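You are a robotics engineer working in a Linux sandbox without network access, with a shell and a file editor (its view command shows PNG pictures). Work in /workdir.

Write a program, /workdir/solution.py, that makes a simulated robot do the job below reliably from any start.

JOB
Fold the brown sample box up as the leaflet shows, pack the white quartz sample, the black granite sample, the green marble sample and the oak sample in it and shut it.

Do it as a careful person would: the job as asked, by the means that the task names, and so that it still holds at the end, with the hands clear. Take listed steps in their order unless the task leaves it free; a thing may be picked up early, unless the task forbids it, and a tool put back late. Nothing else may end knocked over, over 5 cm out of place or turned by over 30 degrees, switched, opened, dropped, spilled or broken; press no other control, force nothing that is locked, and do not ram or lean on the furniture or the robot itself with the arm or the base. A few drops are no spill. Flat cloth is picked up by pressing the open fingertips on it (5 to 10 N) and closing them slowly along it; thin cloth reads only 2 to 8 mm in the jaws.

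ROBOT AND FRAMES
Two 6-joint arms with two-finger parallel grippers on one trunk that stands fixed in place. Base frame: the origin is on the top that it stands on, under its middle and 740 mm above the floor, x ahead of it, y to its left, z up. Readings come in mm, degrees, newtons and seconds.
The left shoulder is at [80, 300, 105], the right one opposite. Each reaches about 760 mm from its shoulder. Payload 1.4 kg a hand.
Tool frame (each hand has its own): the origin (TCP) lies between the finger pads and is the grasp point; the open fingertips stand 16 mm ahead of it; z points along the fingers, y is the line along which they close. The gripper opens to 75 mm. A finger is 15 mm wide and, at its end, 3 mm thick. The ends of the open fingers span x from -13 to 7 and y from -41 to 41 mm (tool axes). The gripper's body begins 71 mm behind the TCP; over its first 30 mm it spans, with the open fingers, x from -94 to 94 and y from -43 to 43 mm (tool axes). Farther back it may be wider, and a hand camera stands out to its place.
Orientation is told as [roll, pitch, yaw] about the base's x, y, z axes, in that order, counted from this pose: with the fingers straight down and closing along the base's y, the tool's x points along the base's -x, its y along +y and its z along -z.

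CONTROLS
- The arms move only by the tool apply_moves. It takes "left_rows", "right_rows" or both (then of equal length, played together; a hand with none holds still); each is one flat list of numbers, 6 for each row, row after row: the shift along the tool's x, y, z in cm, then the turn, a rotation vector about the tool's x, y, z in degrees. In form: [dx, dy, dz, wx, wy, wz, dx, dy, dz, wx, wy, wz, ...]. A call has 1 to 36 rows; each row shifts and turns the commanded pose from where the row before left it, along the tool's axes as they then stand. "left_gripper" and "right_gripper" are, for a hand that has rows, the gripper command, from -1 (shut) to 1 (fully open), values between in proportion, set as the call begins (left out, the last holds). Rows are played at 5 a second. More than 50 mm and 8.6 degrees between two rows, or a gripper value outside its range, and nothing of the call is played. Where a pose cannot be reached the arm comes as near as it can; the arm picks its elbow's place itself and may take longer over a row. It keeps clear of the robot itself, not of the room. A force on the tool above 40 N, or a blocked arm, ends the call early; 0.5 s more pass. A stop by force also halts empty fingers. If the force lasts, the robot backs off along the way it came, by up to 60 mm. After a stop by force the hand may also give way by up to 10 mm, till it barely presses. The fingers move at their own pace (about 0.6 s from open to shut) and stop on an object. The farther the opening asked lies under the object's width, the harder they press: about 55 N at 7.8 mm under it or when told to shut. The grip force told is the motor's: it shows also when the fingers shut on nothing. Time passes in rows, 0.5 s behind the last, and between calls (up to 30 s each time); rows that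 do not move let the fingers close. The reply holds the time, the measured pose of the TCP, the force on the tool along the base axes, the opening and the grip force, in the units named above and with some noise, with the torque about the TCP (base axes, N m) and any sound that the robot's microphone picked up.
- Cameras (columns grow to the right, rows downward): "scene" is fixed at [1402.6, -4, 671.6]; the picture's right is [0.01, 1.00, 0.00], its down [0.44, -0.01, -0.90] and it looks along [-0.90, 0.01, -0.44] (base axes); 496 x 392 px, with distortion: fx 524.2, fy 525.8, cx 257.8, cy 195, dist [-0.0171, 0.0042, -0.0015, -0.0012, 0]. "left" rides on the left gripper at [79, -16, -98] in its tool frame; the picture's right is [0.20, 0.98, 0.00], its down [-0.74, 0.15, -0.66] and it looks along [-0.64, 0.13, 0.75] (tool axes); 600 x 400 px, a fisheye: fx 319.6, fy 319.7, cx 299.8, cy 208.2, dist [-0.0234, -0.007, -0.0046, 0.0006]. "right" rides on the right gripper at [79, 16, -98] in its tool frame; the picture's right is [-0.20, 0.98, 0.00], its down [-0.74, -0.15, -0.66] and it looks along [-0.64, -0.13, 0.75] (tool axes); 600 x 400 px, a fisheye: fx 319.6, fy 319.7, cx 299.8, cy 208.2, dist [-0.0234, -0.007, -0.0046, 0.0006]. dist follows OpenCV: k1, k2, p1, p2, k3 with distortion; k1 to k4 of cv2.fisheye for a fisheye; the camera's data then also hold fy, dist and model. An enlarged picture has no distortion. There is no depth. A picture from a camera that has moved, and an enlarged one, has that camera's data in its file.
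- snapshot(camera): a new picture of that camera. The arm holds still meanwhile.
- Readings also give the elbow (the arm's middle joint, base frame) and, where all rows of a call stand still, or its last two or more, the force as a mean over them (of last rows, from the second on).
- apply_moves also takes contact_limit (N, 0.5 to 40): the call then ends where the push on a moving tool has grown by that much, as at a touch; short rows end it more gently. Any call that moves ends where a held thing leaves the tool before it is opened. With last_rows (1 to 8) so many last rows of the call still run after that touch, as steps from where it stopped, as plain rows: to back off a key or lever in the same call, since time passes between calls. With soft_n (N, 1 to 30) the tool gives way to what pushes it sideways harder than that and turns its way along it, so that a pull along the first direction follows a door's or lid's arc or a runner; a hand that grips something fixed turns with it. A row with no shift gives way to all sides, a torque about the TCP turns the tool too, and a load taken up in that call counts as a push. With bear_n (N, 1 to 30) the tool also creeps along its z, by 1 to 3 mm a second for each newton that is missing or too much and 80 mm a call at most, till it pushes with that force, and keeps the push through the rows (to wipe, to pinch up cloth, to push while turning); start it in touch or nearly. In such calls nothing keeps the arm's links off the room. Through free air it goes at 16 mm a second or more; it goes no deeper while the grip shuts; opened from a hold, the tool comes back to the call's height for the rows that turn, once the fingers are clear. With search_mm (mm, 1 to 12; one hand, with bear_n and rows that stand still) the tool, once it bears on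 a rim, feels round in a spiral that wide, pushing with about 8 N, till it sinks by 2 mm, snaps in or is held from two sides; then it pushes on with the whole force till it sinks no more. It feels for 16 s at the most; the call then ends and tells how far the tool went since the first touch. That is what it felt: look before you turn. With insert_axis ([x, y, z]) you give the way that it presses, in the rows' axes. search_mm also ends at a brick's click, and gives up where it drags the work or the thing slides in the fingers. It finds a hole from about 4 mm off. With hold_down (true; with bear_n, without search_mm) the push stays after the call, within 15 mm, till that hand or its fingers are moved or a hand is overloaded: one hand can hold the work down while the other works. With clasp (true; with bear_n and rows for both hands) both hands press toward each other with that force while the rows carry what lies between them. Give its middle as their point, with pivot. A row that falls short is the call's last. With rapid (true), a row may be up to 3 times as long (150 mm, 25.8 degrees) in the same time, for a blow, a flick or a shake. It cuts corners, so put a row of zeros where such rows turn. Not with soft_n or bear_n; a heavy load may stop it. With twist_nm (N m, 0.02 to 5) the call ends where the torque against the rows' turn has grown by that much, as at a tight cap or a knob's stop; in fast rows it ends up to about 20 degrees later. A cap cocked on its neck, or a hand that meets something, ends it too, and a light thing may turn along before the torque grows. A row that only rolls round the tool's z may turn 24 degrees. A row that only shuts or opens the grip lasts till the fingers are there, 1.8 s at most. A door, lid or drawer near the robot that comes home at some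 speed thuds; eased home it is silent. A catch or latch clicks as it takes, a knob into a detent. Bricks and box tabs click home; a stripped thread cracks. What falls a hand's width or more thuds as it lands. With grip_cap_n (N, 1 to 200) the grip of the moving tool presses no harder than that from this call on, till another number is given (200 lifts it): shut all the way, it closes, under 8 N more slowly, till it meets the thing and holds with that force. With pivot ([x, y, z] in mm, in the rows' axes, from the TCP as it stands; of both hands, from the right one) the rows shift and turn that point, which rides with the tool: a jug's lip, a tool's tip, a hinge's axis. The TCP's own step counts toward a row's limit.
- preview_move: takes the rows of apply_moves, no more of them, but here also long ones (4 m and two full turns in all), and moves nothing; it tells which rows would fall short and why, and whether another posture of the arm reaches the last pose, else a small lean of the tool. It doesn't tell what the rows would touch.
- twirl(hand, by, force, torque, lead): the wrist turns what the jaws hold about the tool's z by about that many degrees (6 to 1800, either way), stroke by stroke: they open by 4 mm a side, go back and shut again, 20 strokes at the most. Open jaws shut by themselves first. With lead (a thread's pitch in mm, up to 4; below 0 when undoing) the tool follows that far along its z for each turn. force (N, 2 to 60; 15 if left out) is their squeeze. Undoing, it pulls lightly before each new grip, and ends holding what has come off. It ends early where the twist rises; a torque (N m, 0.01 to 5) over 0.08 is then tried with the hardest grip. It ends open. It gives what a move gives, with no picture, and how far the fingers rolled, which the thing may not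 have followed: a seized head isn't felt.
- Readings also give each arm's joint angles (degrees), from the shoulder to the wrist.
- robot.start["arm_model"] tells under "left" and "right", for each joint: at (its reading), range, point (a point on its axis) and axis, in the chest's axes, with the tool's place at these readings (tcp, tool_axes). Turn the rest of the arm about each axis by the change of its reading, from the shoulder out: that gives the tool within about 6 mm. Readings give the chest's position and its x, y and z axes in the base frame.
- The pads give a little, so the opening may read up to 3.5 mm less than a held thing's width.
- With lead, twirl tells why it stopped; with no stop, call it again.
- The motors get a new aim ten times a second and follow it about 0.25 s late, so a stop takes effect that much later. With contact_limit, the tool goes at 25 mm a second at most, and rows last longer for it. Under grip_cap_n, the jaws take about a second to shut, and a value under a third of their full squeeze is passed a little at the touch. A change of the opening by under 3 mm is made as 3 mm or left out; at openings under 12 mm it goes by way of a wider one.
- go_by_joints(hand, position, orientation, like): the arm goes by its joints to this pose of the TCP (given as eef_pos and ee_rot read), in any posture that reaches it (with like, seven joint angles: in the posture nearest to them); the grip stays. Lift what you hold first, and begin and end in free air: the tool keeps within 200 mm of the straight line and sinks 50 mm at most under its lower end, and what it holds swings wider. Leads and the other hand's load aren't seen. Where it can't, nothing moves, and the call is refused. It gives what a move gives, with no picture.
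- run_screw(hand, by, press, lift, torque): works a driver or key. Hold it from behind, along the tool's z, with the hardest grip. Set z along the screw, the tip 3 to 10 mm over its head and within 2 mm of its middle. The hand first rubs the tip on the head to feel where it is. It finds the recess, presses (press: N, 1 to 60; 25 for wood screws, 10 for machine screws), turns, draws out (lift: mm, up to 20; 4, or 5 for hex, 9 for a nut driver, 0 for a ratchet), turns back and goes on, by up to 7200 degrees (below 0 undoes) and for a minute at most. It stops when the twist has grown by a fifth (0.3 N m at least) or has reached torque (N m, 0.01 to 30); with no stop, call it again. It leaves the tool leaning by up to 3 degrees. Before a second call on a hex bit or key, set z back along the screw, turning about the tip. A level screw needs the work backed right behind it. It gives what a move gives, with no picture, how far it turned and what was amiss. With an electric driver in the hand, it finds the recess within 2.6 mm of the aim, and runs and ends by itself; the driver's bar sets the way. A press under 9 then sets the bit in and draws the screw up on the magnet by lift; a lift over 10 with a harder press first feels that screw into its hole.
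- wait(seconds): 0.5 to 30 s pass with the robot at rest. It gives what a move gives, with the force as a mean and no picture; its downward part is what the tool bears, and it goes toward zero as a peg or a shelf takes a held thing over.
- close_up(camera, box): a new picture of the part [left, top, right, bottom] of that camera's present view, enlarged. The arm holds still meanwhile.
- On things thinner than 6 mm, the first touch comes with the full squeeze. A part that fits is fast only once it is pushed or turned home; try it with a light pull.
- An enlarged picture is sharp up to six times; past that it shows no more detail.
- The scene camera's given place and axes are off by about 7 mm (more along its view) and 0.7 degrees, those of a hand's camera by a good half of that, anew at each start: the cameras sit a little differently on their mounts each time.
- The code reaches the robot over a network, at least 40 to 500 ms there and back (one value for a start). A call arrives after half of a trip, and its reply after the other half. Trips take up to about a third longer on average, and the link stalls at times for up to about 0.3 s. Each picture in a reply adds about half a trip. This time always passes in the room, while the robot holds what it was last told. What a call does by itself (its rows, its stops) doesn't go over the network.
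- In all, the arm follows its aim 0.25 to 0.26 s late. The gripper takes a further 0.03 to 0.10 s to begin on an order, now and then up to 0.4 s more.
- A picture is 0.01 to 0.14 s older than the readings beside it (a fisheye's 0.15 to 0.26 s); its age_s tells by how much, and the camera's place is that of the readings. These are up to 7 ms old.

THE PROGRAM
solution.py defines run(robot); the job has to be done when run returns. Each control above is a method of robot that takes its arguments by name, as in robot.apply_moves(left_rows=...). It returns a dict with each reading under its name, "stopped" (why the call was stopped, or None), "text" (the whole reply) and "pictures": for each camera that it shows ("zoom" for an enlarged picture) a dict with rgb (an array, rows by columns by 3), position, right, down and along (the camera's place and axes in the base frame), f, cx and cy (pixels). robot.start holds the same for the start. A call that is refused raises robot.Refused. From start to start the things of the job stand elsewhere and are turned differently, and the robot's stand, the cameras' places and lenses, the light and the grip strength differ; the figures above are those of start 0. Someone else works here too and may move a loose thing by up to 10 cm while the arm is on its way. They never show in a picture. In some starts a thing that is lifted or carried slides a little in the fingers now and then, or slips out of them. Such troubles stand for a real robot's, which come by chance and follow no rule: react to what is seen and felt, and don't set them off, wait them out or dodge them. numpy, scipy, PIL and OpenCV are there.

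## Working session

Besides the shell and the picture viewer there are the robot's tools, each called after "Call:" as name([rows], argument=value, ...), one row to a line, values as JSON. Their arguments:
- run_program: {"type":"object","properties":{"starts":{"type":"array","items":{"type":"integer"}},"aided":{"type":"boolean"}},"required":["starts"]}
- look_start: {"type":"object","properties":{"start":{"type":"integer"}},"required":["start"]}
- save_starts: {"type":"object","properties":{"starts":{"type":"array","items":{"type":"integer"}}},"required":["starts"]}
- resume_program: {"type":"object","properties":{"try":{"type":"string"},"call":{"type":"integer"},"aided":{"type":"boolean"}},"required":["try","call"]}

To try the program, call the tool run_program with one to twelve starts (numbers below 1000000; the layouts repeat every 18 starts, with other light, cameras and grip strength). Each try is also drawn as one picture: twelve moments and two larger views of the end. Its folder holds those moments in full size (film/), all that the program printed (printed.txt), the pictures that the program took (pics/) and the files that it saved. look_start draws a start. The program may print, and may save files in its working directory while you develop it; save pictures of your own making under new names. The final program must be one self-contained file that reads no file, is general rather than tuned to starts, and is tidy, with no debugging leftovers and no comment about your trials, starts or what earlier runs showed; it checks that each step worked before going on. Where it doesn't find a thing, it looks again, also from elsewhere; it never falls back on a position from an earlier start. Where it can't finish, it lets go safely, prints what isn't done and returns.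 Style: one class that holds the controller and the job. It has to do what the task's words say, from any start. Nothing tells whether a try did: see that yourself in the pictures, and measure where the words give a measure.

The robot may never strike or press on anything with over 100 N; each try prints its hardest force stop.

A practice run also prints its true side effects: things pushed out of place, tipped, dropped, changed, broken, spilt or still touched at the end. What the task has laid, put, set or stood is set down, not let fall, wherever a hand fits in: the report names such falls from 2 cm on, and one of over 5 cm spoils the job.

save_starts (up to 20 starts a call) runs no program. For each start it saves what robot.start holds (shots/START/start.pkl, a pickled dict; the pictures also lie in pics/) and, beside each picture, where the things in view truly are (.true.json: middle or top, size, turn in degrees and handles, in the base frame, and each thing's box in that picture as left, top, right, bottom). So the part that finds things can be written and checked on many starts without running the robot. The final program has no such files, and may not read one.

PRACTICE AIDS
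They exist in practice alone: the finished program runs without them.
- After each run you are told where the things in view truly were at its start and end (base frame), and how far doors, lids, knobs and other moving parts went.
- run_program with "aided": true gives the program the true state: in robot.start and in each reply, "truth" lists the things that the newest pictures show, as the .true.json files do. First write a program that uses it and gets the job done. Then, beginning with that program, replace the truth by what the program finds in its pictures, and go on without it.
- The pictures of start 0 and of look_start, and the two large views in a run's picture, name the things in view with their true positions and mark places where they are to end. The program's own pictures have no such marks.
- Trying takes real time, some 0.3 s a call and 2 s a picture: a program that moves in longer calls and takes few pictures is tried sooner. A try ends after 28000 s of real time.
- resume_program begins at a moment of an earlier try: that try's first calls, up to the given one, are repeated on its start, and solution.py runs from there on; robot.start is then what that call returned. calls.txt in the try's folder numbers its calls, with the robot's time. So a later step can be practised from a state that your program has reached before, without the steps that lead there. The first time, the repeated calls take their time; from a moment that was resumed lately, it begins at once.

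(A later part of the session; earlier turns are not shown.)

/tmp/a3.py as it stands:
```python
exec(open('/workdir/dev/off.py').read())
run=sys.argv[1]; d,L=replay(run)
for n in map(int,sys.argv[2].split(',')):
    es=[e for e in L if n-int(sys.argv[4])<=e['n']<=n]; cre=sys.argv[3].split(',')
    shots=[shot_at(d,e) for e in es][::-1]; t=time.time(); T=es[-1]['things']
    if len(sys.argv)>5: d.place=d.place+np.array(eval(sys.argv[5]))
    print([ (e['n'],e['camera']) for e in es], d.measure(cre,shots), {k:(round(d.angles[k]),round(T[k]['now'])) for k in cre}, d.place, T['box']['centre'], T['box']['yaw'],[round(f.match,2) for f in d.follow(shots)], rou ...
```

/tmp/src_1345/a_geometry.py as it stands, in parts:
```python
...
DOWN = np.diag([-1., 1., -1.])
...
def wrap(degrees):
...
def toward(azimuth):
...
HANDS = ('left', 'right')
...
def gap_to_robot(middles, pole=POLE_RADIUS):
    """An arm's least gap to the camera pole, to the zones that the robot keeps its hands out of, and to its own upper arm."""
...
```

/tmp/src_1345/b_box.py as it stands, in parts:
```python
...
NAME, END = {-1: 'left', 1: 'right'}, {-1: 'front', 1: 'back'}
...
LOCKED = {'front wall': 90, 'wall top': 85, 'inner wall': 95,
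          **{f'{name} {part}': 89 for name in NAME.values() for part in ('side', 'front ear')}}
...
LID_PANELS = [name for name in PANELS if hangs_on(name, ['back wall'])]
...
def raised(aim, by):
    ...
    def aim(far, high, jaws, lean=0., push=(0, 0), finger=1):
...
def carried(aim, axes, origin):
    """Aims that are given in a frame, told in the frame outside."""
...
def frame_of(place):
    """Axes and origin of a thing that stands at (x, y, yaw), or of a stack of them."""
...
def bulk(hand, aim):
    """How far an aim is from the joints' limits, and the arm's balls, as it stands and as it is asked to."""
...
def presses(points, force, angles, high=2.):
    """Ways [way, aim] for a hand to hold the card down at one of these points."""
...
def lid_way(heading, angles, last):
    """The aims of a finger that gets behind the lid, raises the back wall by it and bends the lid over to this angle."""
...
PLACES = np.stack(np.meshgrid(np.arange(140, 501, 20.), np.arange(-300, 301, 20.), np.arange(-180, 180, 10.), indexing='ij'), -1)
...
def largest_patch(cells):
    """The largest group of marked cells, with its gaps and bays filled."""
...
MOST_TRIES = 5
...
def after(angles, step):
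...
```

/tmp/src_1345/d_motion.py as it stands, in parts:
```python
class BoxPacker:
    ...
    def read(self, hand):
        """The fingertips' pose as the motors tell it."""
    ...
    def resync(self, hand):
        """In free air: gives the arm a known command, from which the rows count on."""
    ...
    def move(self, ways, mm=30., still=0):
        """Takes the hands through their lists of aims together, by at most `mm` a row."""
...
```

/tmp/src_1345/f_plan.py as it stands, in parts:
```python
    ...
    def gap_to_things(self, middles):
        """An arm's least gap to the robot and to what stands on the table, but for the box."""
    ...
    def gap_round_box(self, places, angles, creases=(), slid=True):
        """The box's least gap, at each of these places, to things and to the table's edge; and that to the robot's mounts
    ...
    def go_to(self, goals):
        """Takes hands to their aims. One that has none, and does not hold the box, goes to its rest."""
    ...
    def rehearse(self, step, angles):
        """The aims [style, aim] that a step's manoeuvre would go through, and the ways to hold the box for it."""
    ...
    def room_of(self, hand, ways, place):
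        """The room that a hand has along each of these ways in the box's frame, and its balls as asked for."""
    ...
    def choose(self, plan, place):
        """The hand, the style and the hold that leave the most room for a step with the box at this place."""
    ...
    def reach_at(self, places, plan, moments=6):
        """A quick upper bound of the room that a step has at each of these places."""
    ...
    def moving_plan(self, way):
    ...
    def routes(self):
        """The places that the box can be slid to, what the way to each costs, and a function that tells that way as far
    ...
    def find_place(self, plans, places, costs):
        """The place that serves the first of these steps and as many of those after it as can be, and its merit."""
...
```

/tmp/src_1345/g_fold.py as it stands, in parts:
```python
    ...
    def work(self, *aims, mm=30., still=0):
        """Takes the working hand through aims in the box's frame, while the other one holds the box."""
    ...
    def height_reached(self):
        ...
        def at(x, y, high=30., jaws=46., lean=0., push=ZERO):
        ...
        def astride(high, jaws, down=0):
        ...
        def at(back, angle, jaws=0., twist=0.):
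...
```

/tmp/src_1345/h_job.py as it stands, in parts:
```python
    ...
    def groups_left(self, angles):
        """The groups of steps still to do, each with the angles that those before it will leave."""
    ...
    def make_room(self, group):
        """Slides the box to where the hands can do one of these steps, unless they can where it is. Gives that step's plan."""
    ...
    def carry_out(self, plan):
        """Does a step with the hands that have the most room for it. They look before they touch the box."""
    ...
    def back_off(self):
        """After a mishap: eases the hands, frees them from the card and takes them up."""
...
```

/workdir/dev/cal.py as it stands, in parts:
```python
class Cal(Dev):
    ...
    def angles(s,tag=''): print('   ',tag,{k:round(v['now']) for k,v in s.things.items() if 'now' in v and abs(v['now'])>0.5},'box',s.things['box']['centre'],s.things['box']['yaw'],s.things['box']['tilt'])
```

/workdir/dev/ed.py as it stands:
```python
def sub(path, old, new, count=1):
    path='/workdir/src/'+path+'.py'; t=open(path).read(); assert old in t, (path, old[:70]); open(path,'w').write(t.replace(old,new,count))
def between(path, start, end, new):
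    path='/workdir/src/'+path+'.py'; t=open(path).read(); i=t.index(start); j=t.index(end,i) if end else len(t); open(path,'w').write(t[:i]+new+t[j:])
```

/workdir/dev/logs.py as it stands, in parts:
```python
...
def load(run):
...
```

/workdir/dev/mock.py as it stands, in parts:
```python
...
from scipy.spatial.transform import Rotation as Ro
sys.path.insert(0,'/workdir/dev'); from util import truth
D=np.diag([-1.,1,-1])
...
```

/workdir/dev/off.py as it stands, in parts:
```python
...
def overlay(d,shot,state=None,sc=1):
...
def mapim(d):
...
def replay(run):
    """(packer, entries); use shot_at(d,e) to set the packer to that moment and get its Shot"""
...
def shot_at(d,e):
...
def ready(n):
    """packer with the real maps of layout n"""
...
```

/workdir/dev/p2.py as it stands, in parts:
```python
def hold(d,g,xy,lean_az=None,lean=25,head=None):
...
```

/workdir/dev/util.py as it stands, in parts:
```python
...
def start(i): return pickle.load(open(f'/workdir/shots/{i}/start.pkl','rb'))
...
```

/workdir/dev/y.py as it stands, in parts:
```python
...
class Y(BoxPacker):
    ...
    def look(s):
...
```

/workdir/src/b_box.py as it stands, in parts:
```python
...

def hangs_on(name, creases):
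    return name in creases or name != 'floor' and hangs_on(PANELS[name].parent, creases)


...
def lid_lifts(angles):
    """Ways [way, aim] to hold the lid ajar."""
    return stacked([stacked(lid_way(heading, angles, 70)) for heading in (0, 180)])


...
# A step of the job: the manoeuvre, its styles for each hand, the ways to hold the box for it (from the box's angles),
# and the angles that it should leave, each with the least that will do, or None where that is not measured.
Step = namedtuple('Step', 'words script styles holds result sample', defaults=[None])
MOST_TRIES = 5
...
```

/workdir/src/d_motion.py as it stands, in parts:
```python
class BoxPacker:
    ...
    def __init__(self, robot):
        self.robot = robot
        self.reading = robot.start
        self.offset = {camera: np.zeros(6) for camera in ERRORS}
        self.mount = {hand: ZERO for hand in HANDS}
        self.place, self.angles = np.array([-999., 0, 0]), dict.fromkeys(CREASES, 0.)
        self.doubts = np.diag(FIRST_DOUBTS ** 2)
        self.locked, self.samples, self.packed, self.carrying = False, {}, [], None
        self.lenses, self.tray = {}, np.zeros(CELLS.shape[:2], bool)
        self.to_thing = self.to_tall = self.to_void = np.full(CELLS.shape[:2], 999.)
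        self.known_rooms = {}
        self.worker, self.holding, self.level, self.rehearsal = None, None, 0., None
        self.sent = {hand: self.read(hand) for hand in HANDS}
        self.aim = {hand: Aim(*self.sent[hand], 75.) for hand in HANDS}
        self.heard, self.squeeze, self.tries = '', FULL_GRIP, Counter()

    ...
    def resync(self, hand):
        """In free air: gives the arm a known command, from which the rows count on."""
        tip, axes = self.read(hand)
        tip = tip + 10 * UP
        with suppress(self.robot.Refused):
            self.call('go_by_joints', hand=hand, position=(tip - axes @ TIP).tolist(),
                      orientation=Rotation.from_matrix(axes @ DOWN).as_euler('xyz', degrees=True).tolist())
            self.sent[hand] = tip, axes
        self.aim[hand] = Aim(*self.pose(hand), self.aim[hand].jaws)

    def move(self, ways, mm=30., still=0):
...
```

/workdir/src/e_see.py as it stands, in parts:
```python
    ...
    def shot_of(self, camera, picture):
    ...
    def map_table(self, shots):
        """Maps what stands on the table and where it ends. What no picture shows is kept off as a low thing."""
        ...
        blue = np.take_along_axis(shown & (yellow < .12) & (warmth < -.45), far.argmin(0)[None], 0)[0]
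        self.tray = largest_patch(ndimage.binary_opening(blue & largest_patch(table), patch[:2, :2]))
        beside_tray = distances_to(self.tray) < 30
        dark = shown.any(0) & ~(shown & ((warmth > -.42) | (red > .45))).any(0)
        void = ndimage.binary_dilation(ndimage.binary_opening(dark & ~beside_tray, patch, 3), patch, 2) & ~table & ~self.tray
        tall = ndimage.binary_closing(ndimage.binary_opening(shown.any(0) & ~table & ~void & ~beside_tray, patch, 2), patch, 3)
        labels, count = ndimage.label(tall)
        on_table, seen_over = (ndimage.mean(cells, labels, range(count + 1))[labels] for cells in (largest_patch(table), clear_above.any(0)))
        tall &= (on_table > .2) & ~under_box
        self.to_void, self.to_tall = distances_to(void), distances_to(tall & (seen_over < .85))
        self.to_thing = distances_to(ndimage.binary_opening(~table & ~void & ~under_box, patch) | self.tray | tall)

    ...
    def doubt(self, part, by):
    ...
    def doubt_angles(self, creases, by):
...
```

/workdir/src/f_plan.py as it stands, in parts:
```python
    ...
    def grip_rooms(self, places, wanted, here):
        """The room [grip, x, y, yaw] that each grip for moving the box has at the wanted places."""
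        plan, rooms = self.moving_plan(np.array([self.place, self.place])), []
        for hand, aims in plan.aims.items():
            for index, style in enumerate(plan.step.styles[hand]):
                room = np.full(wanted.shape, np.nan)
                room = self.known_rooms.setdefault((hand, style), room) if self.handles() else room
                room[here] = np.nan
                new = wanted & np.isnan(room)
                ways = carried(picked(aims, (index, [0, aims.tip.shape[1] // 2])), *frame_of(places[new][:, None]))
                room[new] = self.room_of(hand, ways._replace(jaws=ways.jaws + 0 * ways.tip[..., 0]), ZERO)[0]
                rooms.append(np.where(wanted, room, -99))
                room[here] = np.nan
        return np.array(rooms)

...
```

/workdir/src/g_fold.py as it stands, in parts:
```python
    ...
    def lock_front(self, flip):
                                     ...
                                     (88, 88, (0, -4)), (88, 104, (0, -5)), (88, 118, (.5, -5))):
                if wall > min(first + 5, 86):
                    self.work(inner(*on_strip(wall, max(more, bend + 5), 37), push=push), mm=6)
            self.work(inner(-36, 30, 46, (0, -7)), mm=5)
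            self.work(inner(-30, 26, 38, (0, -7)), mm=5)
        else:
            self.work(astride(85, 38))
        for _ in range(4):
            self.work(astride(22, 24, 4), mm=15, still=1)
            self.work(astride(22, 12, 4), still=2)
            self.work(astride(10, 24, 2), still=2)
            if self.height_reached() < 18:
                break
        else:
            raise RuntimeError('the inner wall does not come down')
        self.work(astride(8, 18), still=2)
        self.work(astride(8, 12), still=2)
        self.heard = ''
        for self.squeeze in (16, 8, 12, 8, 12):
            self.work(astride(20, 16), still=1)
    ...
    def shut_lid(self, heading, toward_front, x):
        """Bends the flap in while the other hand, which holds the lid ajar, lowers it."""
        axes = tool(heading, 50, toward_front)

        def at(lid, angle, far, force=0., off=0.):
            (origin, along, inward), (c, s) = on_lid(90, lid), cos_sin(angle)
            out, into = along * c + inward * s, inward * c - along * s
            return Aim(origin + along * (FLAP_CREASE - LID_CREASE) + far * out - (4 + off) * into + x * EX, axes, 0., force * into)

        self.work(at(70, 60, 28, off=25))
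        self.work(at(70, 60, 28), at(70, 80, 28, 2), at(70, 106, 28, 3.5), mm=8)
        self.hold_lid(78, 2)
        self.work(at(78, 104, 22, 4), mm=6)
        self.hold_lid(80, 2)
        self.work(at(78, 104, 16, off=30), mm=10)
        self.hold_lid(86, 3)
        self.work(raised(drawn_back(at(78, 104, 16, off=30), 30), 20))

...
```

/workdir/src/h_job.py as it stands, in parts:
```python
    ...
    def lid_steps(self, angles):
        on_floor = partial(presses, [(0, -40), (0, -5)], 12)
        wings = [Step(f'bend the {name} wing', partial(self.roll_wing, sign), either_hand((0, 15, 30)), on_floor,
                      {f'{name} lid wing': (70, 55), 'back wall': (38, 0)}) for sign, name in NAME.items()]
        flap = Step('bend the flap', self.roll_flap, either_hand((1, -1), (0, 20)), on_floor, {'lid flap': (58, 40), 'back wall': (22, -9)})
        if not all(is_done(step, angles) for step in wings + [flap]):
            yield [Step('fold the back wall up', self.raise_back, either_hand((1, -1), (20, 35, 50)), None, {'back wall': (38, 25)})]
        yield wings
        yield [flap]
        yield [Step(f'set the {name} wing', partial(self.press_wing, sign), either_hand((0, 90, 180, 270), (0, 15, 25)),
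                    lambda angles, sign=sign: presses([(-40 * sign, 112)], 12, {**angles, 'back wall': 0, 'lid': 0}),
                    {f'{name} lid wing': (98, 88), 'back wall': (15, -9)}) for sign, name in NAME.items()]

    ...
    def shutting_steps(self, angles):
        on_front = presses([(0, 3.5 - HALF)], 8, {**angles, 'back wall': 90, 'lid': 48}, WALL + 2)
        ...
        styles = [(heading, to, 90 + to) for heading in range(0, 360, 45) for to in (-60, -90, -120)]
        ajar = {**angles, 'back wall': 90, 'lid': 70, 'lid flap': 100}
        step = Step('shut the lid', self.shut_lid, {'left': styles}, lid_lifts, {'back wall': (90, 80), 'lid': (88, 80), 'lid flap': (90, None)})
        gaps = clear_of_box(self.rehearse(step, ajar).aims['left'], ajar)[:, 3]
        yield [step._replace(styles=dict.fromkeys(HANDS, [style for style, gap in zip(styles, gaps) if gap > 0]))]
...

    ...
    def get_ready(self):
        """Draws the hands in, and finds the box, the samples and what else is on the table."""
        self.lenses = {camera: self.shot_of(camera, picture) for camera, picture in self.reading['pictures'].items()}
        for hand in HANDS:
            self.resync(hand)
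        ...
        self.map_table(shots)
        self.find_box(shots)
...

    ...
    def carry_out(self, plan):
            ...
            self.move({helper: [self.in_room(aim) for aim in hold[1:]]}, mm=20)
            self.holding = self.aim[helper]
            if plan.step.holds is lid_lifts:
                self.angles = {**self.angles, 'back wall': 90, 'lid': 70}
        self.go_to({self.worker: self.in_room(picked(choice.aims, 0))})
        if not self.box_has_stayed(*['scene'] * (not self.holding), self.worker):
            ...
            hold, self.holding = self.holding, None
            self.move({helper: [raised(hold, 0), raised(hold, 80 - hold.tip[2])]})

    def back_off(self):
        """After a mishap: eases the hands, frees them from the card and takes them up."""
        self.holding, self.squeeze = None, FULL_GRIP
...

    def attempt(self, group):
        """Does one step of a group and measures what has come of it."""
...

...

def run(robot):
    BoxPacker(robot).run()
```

```bash
cd /workdir && cat >> /tmp/a3.py <<'E'
ims=[overlay(d,s,sc=1.3) for s in shots]
h=max(i.shape[0] for i in ims); im=np.hstack([np.pad(i,((0,h-i.shape[0]),(0,0),(0,0))) for i in ims]); cv2.imwrite('/workdir/pics/tmp.png',im[...,::-1])
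print({k:(round(d.angles[k]),round(T[k]['now']),es[-1]['fresh'][k]) for k in LID_PANELS})
E
export OMP_NUM_THREADS=1; python3 /tmp/a3.py 103_start2 616 "back wall,lid" 2
```

```text
[(614, 'right'), (616, 'left')] True {'back wall': (41, 9), 'lid': (4, 44)} [ 201.2  164.8 -164.5] [193.0, 161.0, 2.0] -168.0 [np.float64(0.35), np.float64(0.39)] 7.3
{'back wall': (41, 9, 616), 'lid': (5, 44, 616), 'lid flap': (49, 65, 616), 'left lid wing': (95, 98, 616), 'right lid wing': (99, 97, 616)}
```

View /workdir/pics/tmp.png

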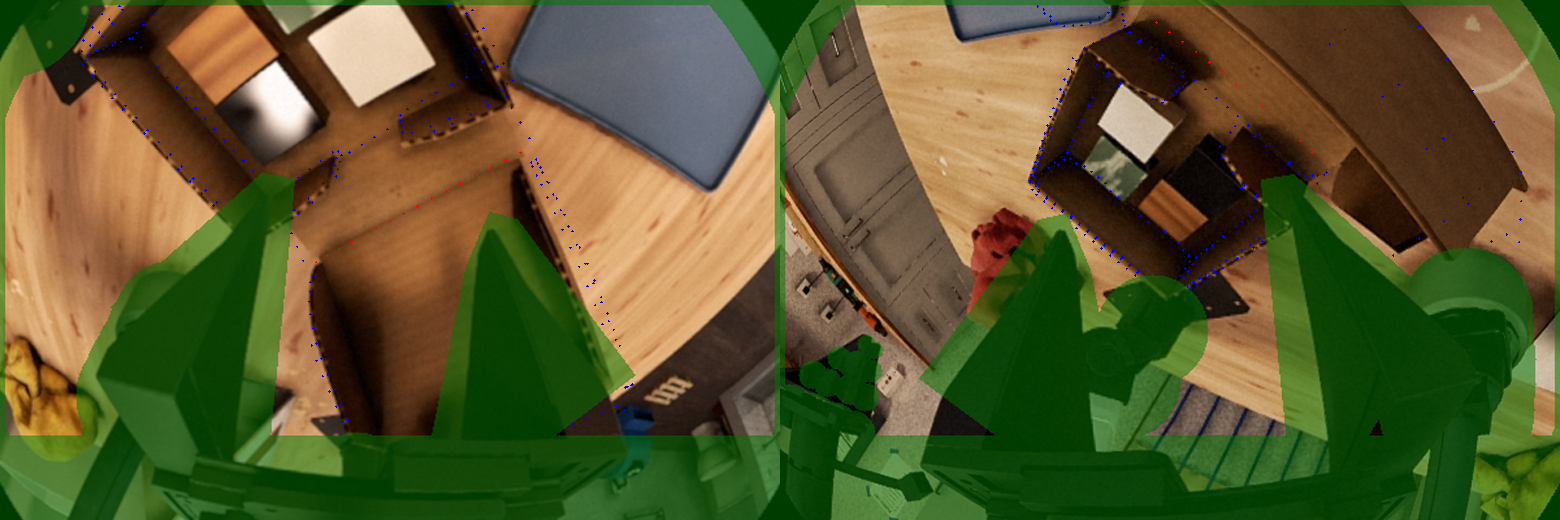

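```bash
cd /workdir && cat > /tmp/ed2.py <<'E'
import sys; sys.path.insert(0,'/workdir/dev')
from ed import *
sub('b_box','''# and the angles that it should leave, each with the least that will do, or None where that is not measured.
Step = namedtuple('Step', 'words script styles holds result sample', defaults=[None])''','''# the angles that it should leave, each with the least that will do, or None where that is not measured,
# the sample that it needs, and the angles that the hold brings about.
Step = namedtuple('Step', 'words script styles holds result sample held', defaults=[None, {}])''')
sub('b_box',"lid_way(heading, angles, 70)","lid_way(heading, angles, AJAR['lid'])")
sub('b_box','''

def hangs_on''','''
LAID_OUT, AJAR = {'back wall': 0, 'lid': 0}, {'back wall': 90, 'lid': 64}


def hangs_on''')
sub('h_job','''                    lambda angles, sign=sign: presses([(-40 * sign, 112)], 12, {**angles, 'back wall': 0, 'lid': 0}),
                    {f'{name} lid wing': (98, 88), 'back wall': (15, -9)}) for sign, name in NAME.items()]''','''                    lambda angles, sign=sign: presses([(-40 * sign, 112)], 12, {**angles, **LAID_OUT}),
                    {f'{name} lid wing': (98, 88), 'back wall': (15, -9)}, held=LAID_OUT) for sign, name in NAME.items()]''')
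sub('h_job','''        ajar = {**angles, 'back wall': 90, 'lid': 70, 'lid flap': 100}
        step = Step('shut the lid', self.shut_lid, {'left': styles}, lid_lifts, {'back wall': (90, 80), 'lid': (88, 80), 'lid flap': (90, None)})
''','''        ajar = {**angles, **AJAR, 'lid flap': 100}
        step = Step('shut the lid', self.shut_lid, {'left': styles}, lid_lifts,
                    {'back wall': (90, 80), 'lid': (88, 80), 'lid flap': (90, None)}, held=AJAR)
''')
sub('h_job','''            self.holding = self.aim[helper]
            if plan.step.holds is lid_lifts:
                self.angles = {**self.angles, 'back wall': 90, 'lid': 70}
''','''            self.holding, self.angles = self.aim[helper], {**self.angles, **plan.step.held}
            self.doubt_angles(plan.step.held, 3)
''')
sub('g_fold','''        self.work(at(70, 60, 28, off=25))
        self.work(at(70, 60, 28), at(70, 80, 28, 2), at(70, 106, 28, 3.5), mm=8)
''','''        ajar = AJAR['lid']
        self.work(at(ajar, 60, 28, off=25))
        self.work(at(ajar, 60, 28), at(ajar, 80, 28, 2), at(ajar, 106, 28, 3.5), mm=8)
''')
sub('g_fold','''            self.work(astride(22, 24, 4), mm=15, still=1)
            self.work(astride(22, 12, 4), still=2)
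            self.work(astride(10, 24, 2), still=2)
''','''            for high, jaws, down in ((22, 24, 4), (22, 12, 4), (10, 24, 2)):
                self.work(astride(np.clip(self.height_reached() - 13, high, 32), jaws, down), mm=15, still=2)
''')
sub('d_motion','''                      orientation=Rotation.from_matrix(axes @ DOWN).as_euler('xyz', degrees=True).tolist())''','''                      orientation=Rotation.from_matrix(axes @ DOWN).as_euler('xyz', degrees=True).tolist(),
                      like=list(self.reading[f'{hand}_joint angles']))''')
sub('d_motion','''            self.sent[hand] = tip, axes
        self.aim''','''            self.sent[hand] = tip, axes
            self.in_step.add(hand)
        self.aim''')
sub('d_motion','''                self.sent = {hand: self.read(hand) for hand in HANDS}
                if''','''                self.sent, self.in_step = {hand: self.read(hand) for hand in HANDS}, set()
                if''')
sub('d_motion','''        self.sent = {hand: self.read(hand) for hand in HANDS}
        self.aim =''','''        self.sent, self.in_step = {hand: self.read(hand) for hand in HANDS}, set()
        self.aim =''')
sub('d_motion','''"""In free air: gives the arm a known command, from which the rows count on."""
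''','''"""In free air: gives the arm a known command, from which the rows count on, if a stop has left that in doubt."""
        if hand in self.in_step:
            return
''')
sub('h_job','''            self.move({helper: [raised(hold, 0), raised(hold, 80 - hold.tip[2])]})
''','''            self.move({helper: [raised(hold, 0), raised(hold, 80 - hold.tip[2])]})
        for hand in HANDS:
            self.resync(hand)
''')
between('h_job','    def attempt','def run(robot)','''    def insist(self, look):
        """Gives a look several tries."""
        for _ in range(2):
            try:
                return look()
            except RuntimeError as trouble:
                print(f'Trying to look: {trouble}.')
                self.back_off()
        return look()

    def attempt(self, group):
        """Does one step of a group and measures what has come of it."""
        step, creases = group[0], []
        try:
            plan = self.make_room(group)
            step = plan.step
            creases = [name for name, (_, least) in step.result.items() if least is not None]
            self.carry_out(plan)
            self.angles = after(self.angles, step)
        except RuntimeError as trouble:
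            print(f'Trying to {step.words}: {trouble}.')
            self.back_off()
        self.tries[step.words] += 1
        self.insist(partial(self.inspect, [name for name in creases if not (self.locked and name in LOCKED)]))

    def run(self):
        words = 'find the box and the samples'
        try:
            self.insist(self.get_ready)
            while group := next(self.groups_left(self.angles), [None])[0]:
                words = max((step.words for step in group), key=self.tries.__getitem__)
                if self.tries[words] >= MOST_TRIES:
                    raise RuntimeError('it has not worked in several tries')
                self.attempt(group)
        except (RuntimeError, self.robot.Refused) as trouble:
            print(f'Not done: could not {words} or go on from there, since {trouble}.')
            with suppress(RuntimeError):
                self.back_off()
        with suppress(RuntimeError):
            self.go_to({})


''')
sub('h_job','''        self.lenses = {camera: self.shot_of(camera, picture) for camera, picture in self.reading['pictures'].items()}
''','''        self.lenses = self.lenses or {camera: self.shot_of(camera, picture) for camera, picture in self.reading['pictures'].items()}
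''')
E
python3 /tmp/ed2.py; grep -n "joint" dev/mock.py | head; python3 -c "
import pickle; print([k for k in pickle.load(open('shots/0/start.pkl','rb'))])
L=pickle.load(open('runs/103_start2/log.pkl','rb')); print(L[30]['reading'].keys())"; python3 dev/msum.py 8 9 11 12 2>&1 | cut -c1-900
```

```text
12:    def go_by_joints(s,hand,position,orientation): s.r[hand+'_eef_pos']=position; s.r[hand+'_ee_rot']=orientation; return s.out()
35:        for h,(p,R) in st['sent'].items(): m.go_by_joints(h,list(p-R@g['TIP']),list(Ro.from_matrix(R@D).as_euler('xyz',degrees=True)))
['stopped', 'text', 'time_s', 'left_eef_pos', 'left_ee_rot', 'left_wrist_force', 'left_ft_torque', 'left_opening', 'left_finger_force', 'left_joint angles', 'left_elbow', 'right_eef_pos', 'right_ee_rot', 'right_wrist_force', 'right_ft_torque', 'right_opening', 'right_finger_force', 'right_joint angles', 'right_elbow', 'chest position', 'chest axes', 'pictures', 'arm_model']
dict_keys(['stopped', 'time_s', 'left_eef_pos', 'left_ee_rot', 'left_wrist_force', 'left_mean force', 'left_ft_torque', 'left_opening', 'left_finger_force', 'left_joint angles', 'left_elbow', 'right_eef_pos', 'right_ee_rot', 'right_wrist_force', 'right_mean force', 'right_ft_torque', 'right_opening', 'right_finger_force', 'right_joint angles', 'right_elbow', "right joints allow a turn about the tool's z of", 'chest position', 'chest axes'])
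8 
9 
11 frsul23 G260,-20,40/15 [260,-20,40]r29 flsur18 flfeir25 G280,-40,70/16 [280,-40,70]l40 frfeil19 flbeir17 G320,-60,100/14 [320,-60,90]r40 [320,-60,100]r40 frbeil17 G200,20,-160/18 [260,-120,140]r40 [200,-80,-180]r40 [200,20,-160]r30 cwtl17 ffwul21 lfwl18 fbwur16 G220,-200,-10/30 [220,-140,-40]r24 [220,-180,-20]r24 !no hand can mo brwl35 G220,-200,-10/30 !no hand can mo G220,-200,-10/30 !no hand can mo END cpu 127
12 frsul19 G240,-80,70/13 [220,-80,60]l40 [240,-80,70]l40 flsur30 frfeil18 G200,-80,50/9 [200,-80,50]l40 flfeir9 GFalse/-99 !there is no ro GFalse/-99 !there is no ro GFalse/-99 !there is no ro END cpu 53
```

```bash
cd /workdir && cat dev/mock.py; tail -5 /tmp/mk/8.txt /tmp/mk/9.txt | cut -c1-250; grep -n -B3 -A3 "no hand" /tmp/mk/11.txt | cut -c1-200 | head -30
```

```text
# dry run of solution.py on a perfect robot (no physics): mock.py [func] [start]
import sys,pickle,json,copy,numpy as np,os,io,contextlib
from scipy.spatial.transform import Rotation as Ro
sys.path.insert(0,'/workdir/dev'); from util import truth
D=np.diag([-1.,1,-1])
class M:
    class Refused(Exception): pass
    def __init__(s,n):
        s.start=pickle.load(open(f'/workdir/shots/{n}/start.pkl','rb')); s.r={k:v for k,v in s.start.items() if k!='pictures'}; s.r['text']=''; s.r['stopped']=None
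        s.start['truth']=list(truth(n).values()); s.pics=s.start['pictures']; s.n=n
    def out(s): s.r['time_s']+=1; return copy.deepcopy(s.r)
    def go_by_joints(s,hand,position,orientation): s.r[hand+'_eef_pos']=position; s.r[hand+'_ee_rot']=orientation; return s.out()
    def apply_moves(s,**k):
        for h in('left','right'):
            if h+'_gripper' in k: s.r[h+'_opening']=(k[h+'_gripper']+1)*37.5; assert h+'_rows' in k
            if h+'_rows' in k:
                p=np.array(s.r[h+'_eef_pos'],float); R=Ro.from_euler('xyz',s.r[h+'_ee_rot'],degrees=True).as_matrix()@D
                rows=np.reshape(k[h+'_rows'],(-1,6)); assert len(rows)<=36
                for w in rows:
                    assert np.linalg.norm(w[:3])<5 and np.linalg.norm(w[3:])<8.6
                    p=p+R@w[:3]*10; R=R@Ro.from_rotvec(np.radians(w[3:])).as_matrix()
                s.r[h+'_eef_pos']=list(p); s.r[h+'_ee_rot']=list(Ro.from_matrix(R@D).as_euler('xyz',degrees=True))
        s.r['time_s']+=len(rows)/5
        return dict(s.out(),text='heard: click' if k.get('grip_cap_n',200)<20 else '')
    def wait(s,seconds): s.r['time_s']+=seconds; return s.out()
    def snapshot(s,camera): return dict(s.out(),pictures={camera:s.pics[camera]})
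    def close_up(s,camera,box): return dict(s.out(),pictures={'zoom':s.pics[camera]})
os.makedirs('/tmp/mock',exist_ok=True); os.chdir('/tmp/mock')
g={}; exec(compile(open(os.environ.get('SOL','/workdir/solution.py')).read(),'solution.py','exec'),g)
g['MOCK']=True
for n in (eval('['+sys.argv[2]+']') if len(sys.argv)>2 else [6]):
    m=M(n); print('--- start',n)
    if g.get('STATE'):
        st=pickle.loads(bytes.fromhex(g['STATE']))
        for h,(p,R) in st['sent'].items(): m.go_by_joints(h,list(p-R@g['TIP']),list(Ro.from_matrix(R@D).as_euler('xyz',degrees=True)))
        m.start=m.out()
    g[sys.argv[1] if len(sys.argv)>1 else 'run'](m); print('time %.0f'%m.r['time_s'])
38-[290 679s] goal 220,-200,-10 30 4s
39-[290 679s] DO move the box 220,-140,-40 right (-90, 1, 0) room 24 
40-[302 703s] DO move the box 220,-180,-20 right (-90, -1, 0) room 24 
41:Trying to bend the left wing: no hand can move the box.
42-[321 736s] STEP bend the left wing 2 cpu 107
43-[321 736s] DO bend the right wing  left (0,) room 35 hold 0,-5,2 z21,-0,-98 up-21,-0
44-[339 779s] STEP bend the left wing 1 cpu 111
45-[339 779s] goal 220,-200,-10 30 4s
46:Trying to bend the left wing: no hand can move the box.
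47-[344 785s] STEP bend the left wing 1 cpu 119
48-[344 785s] goal 220,-200,-10 30 4s
49:Trying to bend the left wing: no hand can move the box.
50-[349 790s] STEP bend the left wing 1 cpu 127
51-[349 790s] END cpu 127
52-END [('bend the left wing', 3)] after bend the right wingtail: option used in invalid context -- 5
```

```bash
cd /workdir && sed -i 's/def go_by_joints(s,hand,position,orientation)/def go_by_joints(s,hand,position,orientation,like=None)/' dev/mock.py && cat > /tmp/a4.py <<'E'
exec(open('/workdir/dev/off.py').read())
n=int(sys.argv[1]); d=ready(n); d.known_rooms={}; d.in_step=set(HANDS)
d.angles={**d.angles,'left side':78,'right side':78}
im=mapim(d).copy()
places,costs,leg=d.routes(); print(len(places),'yaws',sorted(set(wrap(places[:,2]).round().astype(int))))
allp=PLACES.reshape(-1,3); gaps=d.gap_round_box(allp,d.angles)
ims=[im]
def px(p): return (im.shape[1]-1-int((p[1]+805)*.4),im.shape[0]-1-int((p[0]+305)*.4))
def draw(ps,col,base):
    q=base.copy()
    for p in ps: cv2.line(q,px(p),px(p[:2]+9*toward(p[2]+90)[:2]),col,1)
    return q
ims=[draw(places,(0,0,200),im)]
for group,angles in islice(d.groups_left(d.angles),1):
    for step in group:
        plan=d.rehearse(step,d.angles); b=d.reach_at(places,plan); ok=places[b>3]
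        rs=np.array([d.choose(plan,p).room for p in ok[:150]])
        b2=d.reach_at(allp,plan); 
        print(step.words,'reach ok',len(ok),'best',rs.max(initial=-99), 'anywhere',(b2>5).sum(),'free',((b2>5)&(gaps>0)).sum(), 'yaws',sorted(set(allp[(b2>5)&(gaps>0),2].astype(int))))
        w=[(round(d.room_of(h,a,p)[0].max())) for p in ok[:150:10] for h,a in plan.aims.items()]; print(w)
cv2.imwrite('/workdir/pics/tmp.png',cv2.resize(ims[0],None,fx=1.5,fy=1.5,interpolation=cv2.INTER_NEAREST)[...,::-1])
E
OMP_NUM_THREADS=1 python3 /tmp/a4.py 6 | sed 's/np.int64(\([-0-9]*\))/\1/g'
```

```text
743 yaws [-180, -170, -160, -150, -140, -130, -120, -30, -20, -10, 0, 10, 20, 30, 40, 50, 60, 70, 73, 80, 90, 100, 110, 120, 130, 140, 150, 160, 170]
fold the left front ear in reach ok 453 best 27.43690723222987 anywhere 10341 free 247 yaws [-100, -90, -70, -60, -50, 10, 20, 30, 40, 50, 60, 70, 80, 90, 100, 110, 120, 130, 140, 150, 160, 170]
[-297, -58, -77, 17, -29, -179, -297, -48, -7, 36, -17, -152, -297, -11, -297, 35, -297, 2, -297, -11, -28, -183, -22, -123, -297, -41, -297, 5, -297, 14]
fold the left back ear in reach ok 431 best 14.780744472534195 anywhere 10337 free 245 yaws [-170, -160, -150, -140, -130, -100, -90, -70, -60, -50, -40, 0, 10, 20, 30, 40, 50, 60, 70, 80, 90]
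[-94, -67, -164, -60, -166, -54, 18, -77, 27, -50, -25, -297, -173, -70, -176, -63, 26, -10, -184, -55, -147, -49, 7, -46, -297, -47, -148, -62, -297, -17]
fold the right front ear in reach ok 597 best 22.46891200860962 anywhere 10337 free 291 yaws [-180, -170, -160, -150, -140, -130, -100, -90, 10, 20, 30, 40, 50, 60, 70, 80, 90, 100, 110, 120, 130, 140, 150, 160, 170]
[-297, 9, 40, 8, -165, -55, -129, -60, 18, -77, -92, -52, -297, 22, -67, -3, -2, -297, 26, 3, 15, -297, -11, -297, -115, -61, -297, -6, -297, 17]
fold the right back ear in reach ok 383 best 24.40137544095012 anywhere 10337 free 177 yaws [-180, -170, -160, -150, -140, -130, -100, -90, -50, -40, 30, 40, 50, 60, 70, 80, 90, 100, 110, 120, 130, 140, 150, 160, 170]
[-186, 23, -60, -129, -56, -184, -27, -94, -29, -93, -130, 8, -56, -186, -60, -186, -43, -143, -184, 11, -58, -59, -1, -297, -36, -180, -297, 38, -66, -24]
```

View /workdir/pics/tmp.png

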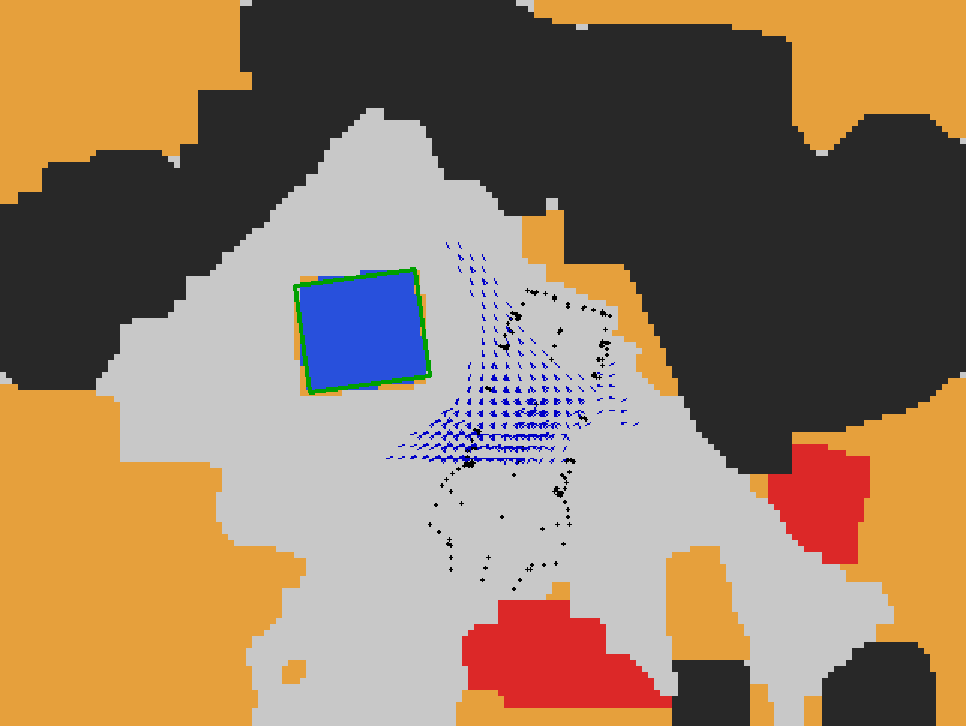

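```bash
cd /workdir && cat > /tmp/a5.py <<'E'
exec(open('/workdir/dev/off.py').read())
n=int(sys.argv[1]); d=ready(n); d.known_rooms={}; d.in_step=set(HANDS)
d.angles={**d.angles,'left side':78,'right side':78,'left front ear':88}; d.place=np.array([200,0,40.])
places,costs,leg=d.routes(); print(len(places))
for group,angles in islice(d.groups_left(d.angles),1):
    for step in group:
        plan=d.rehearse(step,d.angles); b=d.reach_at(places,plan); g=d.gap_round_box(places,plan.angles,step.result); ok=(b>0)&(g>0)
        rs=np.array([d.choose(plan,p).room for p in places[ok][:300]])
        print(step.words,(b>0).sum(),ok.sum(),rs.max(initial=-99),(rs>3).sum(),(rs>9).sum(), places[ok][:300][rs>9][:6])
        print(d.find_place([plan],places,costs))
E
OMP_NUM_THREADS=1 python3 /tmp/a5.py 6; cat /tmp/mk/6.txt | cut -c1-150
```

```text
795
fold the left back ear in 473 246 24.938963159469296 13 5 [[ 160.   20. -150.]
 [ 180.   60. -150.]
 [ 200. -160.  -50.]
 [ 260.    0.   80.]
 [ 280.    0.   80.]]
(array([ 180.,   60., -150.]), np.float64(8.319497876257516))
fold the right front ear in 618 298 29.30098814566935 89 60 [[ 160. -120.   40.]
 [ 180. -120.   40.]
 [ 180. -100.   30.]
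 [ 180. -100.   60.]
 [ 180.  -80.   20.]
 [ 180.  -80.   60.]]
(array([200., -60.,  60.]), np.float64(12.353589838486224))
fold the right back ear in 438 185 28.237599519098666 14 9 [[ 140.   80. -130.]
 [ 160.   60. -130.]
 [ 240.  -40.   90.]
 [ 240.  -20.   90.]
 [ 260.  -20.  100.]
 [ 280.  -20.  100.]]
(array([240., -20.,  90.]), np.float64(10.80735578422581))
--- start 6
[16 29s] STEP fold the left side up 2 cpu 7
[16 29s] DO fold the right side up  left (-1, 0) room 32 hold -25,0,2 z62,-0,-79 up0,62
[34 75s] STEP fold the left side up 1 cpu 10
[34 75s] DO fold the left side up  right (1, 0) room 30 hold 25,0,2 z-62,0,-79 up-44,44
[52 122s] STEP fold the left front ear in 4 cpu 14
[52 122s] DO fold the right front ear in  left () room 22 hold -35,20,2 z31,-31,-90 up-31,31
[67 163s] STEP fold the left front ear in 3 cpu 18
[67 163s] goal 220,0,80 12 1s
[67 163s] goal 180,60,-150 6 2s
[67 163s] goal 240,-20,90 11 1s
[67 163s] DO move the box 220,0,80 left (180, -1, 12) room 40 
[79 189s] DO fold the left front ear in  right () room 22 hold 35,20,2 z-31,-31,-90 up-31,-31
[94 228s] STEP fold the left back ear in 2 cpu 30
[94 228s] goal 180,60,-150 6 2s
[94 228s] goal 240,-20,90 11 1s
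[94 228s] DO move the box 240,-20,90 right (180, -1, 0) room 40 
[106 251s] DO fold the right back ear in  left () room 13 hold -35,-20,2 z44,44,-79 up-44,44
[121 294s] STEP fold the left back ear in 1 cpu 41
[121 294s] goal 180,60,-150 10 2s
[121 294s] DO move the box 180,60,-150 right (180, -1, 0) room -8 
[133 322s] DO fold the left back ear in  left () room 13 hold 35,-20,2 z-31,31,-90 up-44,-0
[148 363s] STEP crease the wall top 1 cpu 50
[148 363s] goal 240,-20,90 15 1s
[148 363s] DO move the box 240,-20,90 right (180, -1, 0) room -8 
[160 392s] DO crease the wall top  right (1,) room 25 hold 0,25,2 z-31,-31,-90 up-31,31
[182 445s] STEP fold the front wall up 1 cpu 58
[182 445s] DO fold the front wall up  right (1,) room 20 hold 0,5,2 z-31,-31,-90 up-31,31
[205 495s] STEP lock the front wall 1 cpu 62
[205 495s] DO lock the front wall  right (1,) room 19 hold 0,25,2 z-31,-31,-90 up-31,31
[228 538s] heard: click
[229 540s] heard: click
[230 542s] heard: click
[231 544s] heard: click
[240 564s] STEP fold the back wall up 1 cpu 66
[240 564s] goal 480,20,120 18 1s
[240 564s] DO move the box 480,20,120 left (-90, 1, 35) room 21 
[252 586s] DO fold the back wall up  left (1, 35) room 20 
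[266 622s] STEP bend the left wing 2 cpu 75
[266 622s] goal 200,-180,-10 20 2s
[266 622s] goal 200,-180,-10 20 3s
[266 622s] DO move the box 200,-180,-10 left (0, 1, 25) room -9 
[278 650s] DO bend the right wing  left (0,) room 39 hold 0,-5,2 z15,-15,-98 up-15,-15
[296 693s] STEP bend the left wing 1 cpu 89
[296 693s] DO bend the left wing  left (15,) room 25 hold 0,-5,2 z15,-15,-98 up-15,-15
[314 740s] STEP bend the flap 1 cpu 93
[314 740s] DO bend the flap  left (1, 0) room 25 hold 0,-5,2 z-31,31,-90 up-31,31
[332 787s] STEP set the left wing 2 cpu 97
[332 787s] DO set the left wing  left (270, 0) room 37 hold 40,112,2 z-31,31,-90 up-0,44
[348 824s] STEP set the right wing 1 cpu 100
[348 824s] DO set the right wing  right (0, 15) room 18 hold -40,112,2 z44,-0,-90 up-31,-31
[364 860s] STEP pack the white quartz sample 1 cpu 104
[364 860s] DO pack the white quartz sample  left (270, 24) room 40 
[379 888s] STEP pack the black granite sample 1 cpu 107
[379 888s] DO pack the black granite sample  left (270, 24) room 40 
[394 919s] STEP pack the green marble sample 1 cpu 110
[394 919s] DO pack the green marble sample  right (0, 12) room 21 
[409 948s] STEP pack the oak sample 1 cpu 114
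[409 948s] DO pack the oak sample  left (270, 24) room 39 
[424 983s] STEP fold the lid up 1 cpu 117
[424 983s] DO fold the lid up  left (0,) room 11 hold 0,-73,50 z0,44,-90 up31,31
[439 1018s] STEP shut the lid 1 cpu 121
[439 1018s] goal 220,-140,-10 13 0s
[439 1018s] DO move the box 220,-140,-10 right (0, -1, 0) room 39 
[451 1038s] DO shut the lid  right (315, -90, 0) room 15 hold 0,-21,87 z-0,-42,-91 up0,-42
[467 1073s] END cpu 129
END [] after shut the lid
time 1073
```

```bash
cd /workdir; ls -l --time-style=full-iso /tmp/mk | awk '{print $7,$9}' | cut -c1-8,19-; cat > /tmp/a6.py <<'E'
exec(open('/workdir/dev/off.py').read())
d=ready(6); d.known_rooms={}; d.in_step=set(HANDS)
d.angles={**d.angles,'left side':78,'right side':78,'left front ear':88,'right front ear':88,'right back ear':93}; d.place=np.array([240,-20,90.])
places,costs,leg=d.routes(); way=leg(np.array([180,60,-150.])); print(way, d.gap_round_box(way,d.angles))
plan=d.moving_plan(way); c=d.choose(plan,d.place); print(c.room,c.hand,c.style)
aims=carried(c.aims,*frame_of(d.place)); reach,st,asked=bulk(c.hand,aims); print(3*reach,d.gap_to_things(st),gap_to_robot(asked,10),sep='\n')
E
OMP_NUM_THREADS=1 python3 /tmp/a6.py
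```

```text
 
12:49:44 0.txt
13:38:28 1.txt
13:03:57 10.txt
13:44:02 11.txt
13:44:10 12.txt
13:05:07 13.txt
13:08:24 14.txt
13:06:42 15.txt
13:11:22 16.txt
13:08:51 17.txt
13:37:58 2.txt
12:53:56 3.txt
12:53:28 4.txt
13:40:42 5.txt
13:40:48 6.txt
12:57:56 7.txt
13:44:02 8.txt
13:44:10 9.txt
[[ 240.  -20.   90.]
 [ 240.  -20.  100.]
 [ 240.  -40.  110.]
 [ 220.  -60.  120.]
 [ 200.  -80.  130.]
 [ 200.  -80.  140.]
 [ 180.  -60.  150.]
 [ 160.  -60.  160.]
 [ 140.  -40.  170.]
 [ 140.  -20. -180.]
 [ 140.    0. -170.]
 [ 140.   20. -170.]
 [ 160.   40. -160.]
 [ 180.   60. -150.]] [23.3 15.   5.   5.   5.   5.   5.   5.  10.3  7.2  5.   5.1 17.4 15. ]
-7.999999999999972 right (180, -1, 0)
[62.8 97.4 97.  95.6 95.5 97.  98.  97.1 95.9 96.  93.8 88.7 81.9 76.3 63.3 46.6 42.5 37.9]
[121.2 100.  100.  100.  100.   84.5  63.1  73.5  84.1  86.  100.   88.7  70.6  61.1  36.4  11.4  -8.   43.2]
[139.2 113.2 109.7 119.2 106.   84.5  63.1  73.5  84.1  86.  101.1 125.  123.  124.5 117.7 109.4 112.7 125.5]
```

```bash
cd /workdir && cat /tmp/t7.py; python3 dev/msum.py 2 8 9 2>&1 | cut -c1-900
```

```text
exec(open('/workdir/dev/off.py').read())
for n in eval(sys.argv[1]):
    d,L=replay(f'09[78]_start{54+n}'); keep={k:getattr(d,k) for k in ('offset','place','angles','mount','samples')}
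    S=[shot_at(d,e) for e in L if e['n']<=29]; d.__dict__.update(keep)
    d.map_table([d.lenses[h]._replace(picture=d.robot.start['pictures'][h]) for h in HANDS][:0]+S)
    print(n)
    pickle.dump({k:getattr(d,k) for k in ('to_thing','to_tall','to_void','tray')},open(f'/workdir/dev/map{n}.pkl','wb'))
2 flsur32 frsul23 frfeil26 flfeir24 G220,-100,-170/12 G360,-160,100/12 [220,-100,-170]l40 flbeir20 G360,-140,-140/18 [360,-140,-140]r32 frbeir39 cwtl31 ffwul15 lfwl17 G480,-120,130/18 [480,-120,130]r28 fbwul20 G320,-200,20/27 G320,-200,20/27 [320,-200,20]r34 brwl40 blwl14 bfl16 slwl19 srwl17 pwqsl40 pbgsl40 pgmsr40 posr40 flul40 slr19 END cpu 125
8 flsur19 frsur17 flfeir23 G300,-100,50/11 G220,-160,10/12 G280,-200,-90/11 [220,-160,10]r40 frfeir28 G300,-100,50/11 G340,-180,100/12 [340,-180,100]l40 frbeil21 G300,-100,50/17 [300,-100,50]r40 flbeir13 cwtr22 ffwur21 lfwr21 G220,100,-170/13 [220,100,-170]r21 fbwur17 blwr38 G360,-200,40/26 [360,-200,40]r39 brwl38 bfl18 slwr28 srwl15 pwqsr40 pbgsl40 pgmsr40 posr40 flul23 G320,-160,0/12 [320,-160,0]r40 slr24 END cpu 161
9 flsur14 frsur19 G300,-60,60/14 G300,-60,60/14 G260,-140,140/13 G280,-200,-90/13 [300,-60,60]l40 flfeir31 flbeir16 G220,-60,20/12 G340,-180,100/12 [220,-60,20]l36 frfeir19 G320,0,-150/18 [320,0,-150]r25 frbeir14 cwtl31 ffwul22 lfwl17 fbwur21 G280,180,-180/28 G280,180,-180/28 [280,180,-180]r40 blwr38 brwr27 bfr18 srwr29 slwr21 pwqsl17 pbgsl31 pgmsl29 posl29 G300,40,-170/14 [300,40,-170]r38 flur23 sll28 END cpu 164
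```

```bash
cd /workdir && cat > /tmp/ed3.py <<'E'
import sys; sys.path.insert(0,'/workdir/dev')
from ed import *
sub('f_plan',"[0, aims.tip.shape[1] // 2]","[0, 1, aims.tip.shape[1] // 2]")
sub('e_see','''        tall &= (on_table > .2) & ~under_box
''','''        tall &= (on_table > .2) & ~under_box
        void |= shown.any(0) & ~largest_patch(table) & ~tall & ~beside_tray
''')
E
python3 /tmp/ed3.py; cat > /tmp/t9.py <<'E'
exec(open('/workdir/dev/off.py').read())
ims=[]
for n in eval(sys.argv[1]):
    d,L=replay(f'09[78]_start{54+n}'); keep={k:getattr(d,k) for k in ('offset','place','angles','mount','samples')}
    S=[shot_at(d,e) for e in L if e['n']<=29]; d.__dict__.update(keep); d.map_table(S); d.TT=_truth(n)
    ims.append(cv2.resize(mapim(d),None,fx=.6,fy=.6,interpolation=cv2.INTER_AREA))
    pickle.dump({k:getattr(d,k) for k in ('to_thing','to_tall','to_void','tray')},open(f'/tmp/map{n}.pkl','wb'))
while len(ims)%4: ims.append(0*ims[0])
cv2.imwrite('/workdir/pics/tmp.png',np.vstack([np.hstack(ims[i:i+4]) for i in range(0,len(ims),4)])[...,::-1])
E
time OMP_NUM_THREADS=1 python3 /tmp/t9.py "[0,1,2,5,6,8,9,11,12,13,15,17]"
```

```text
real	3m2.225s
user	1m48.593s
sys	0m0.944s
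```

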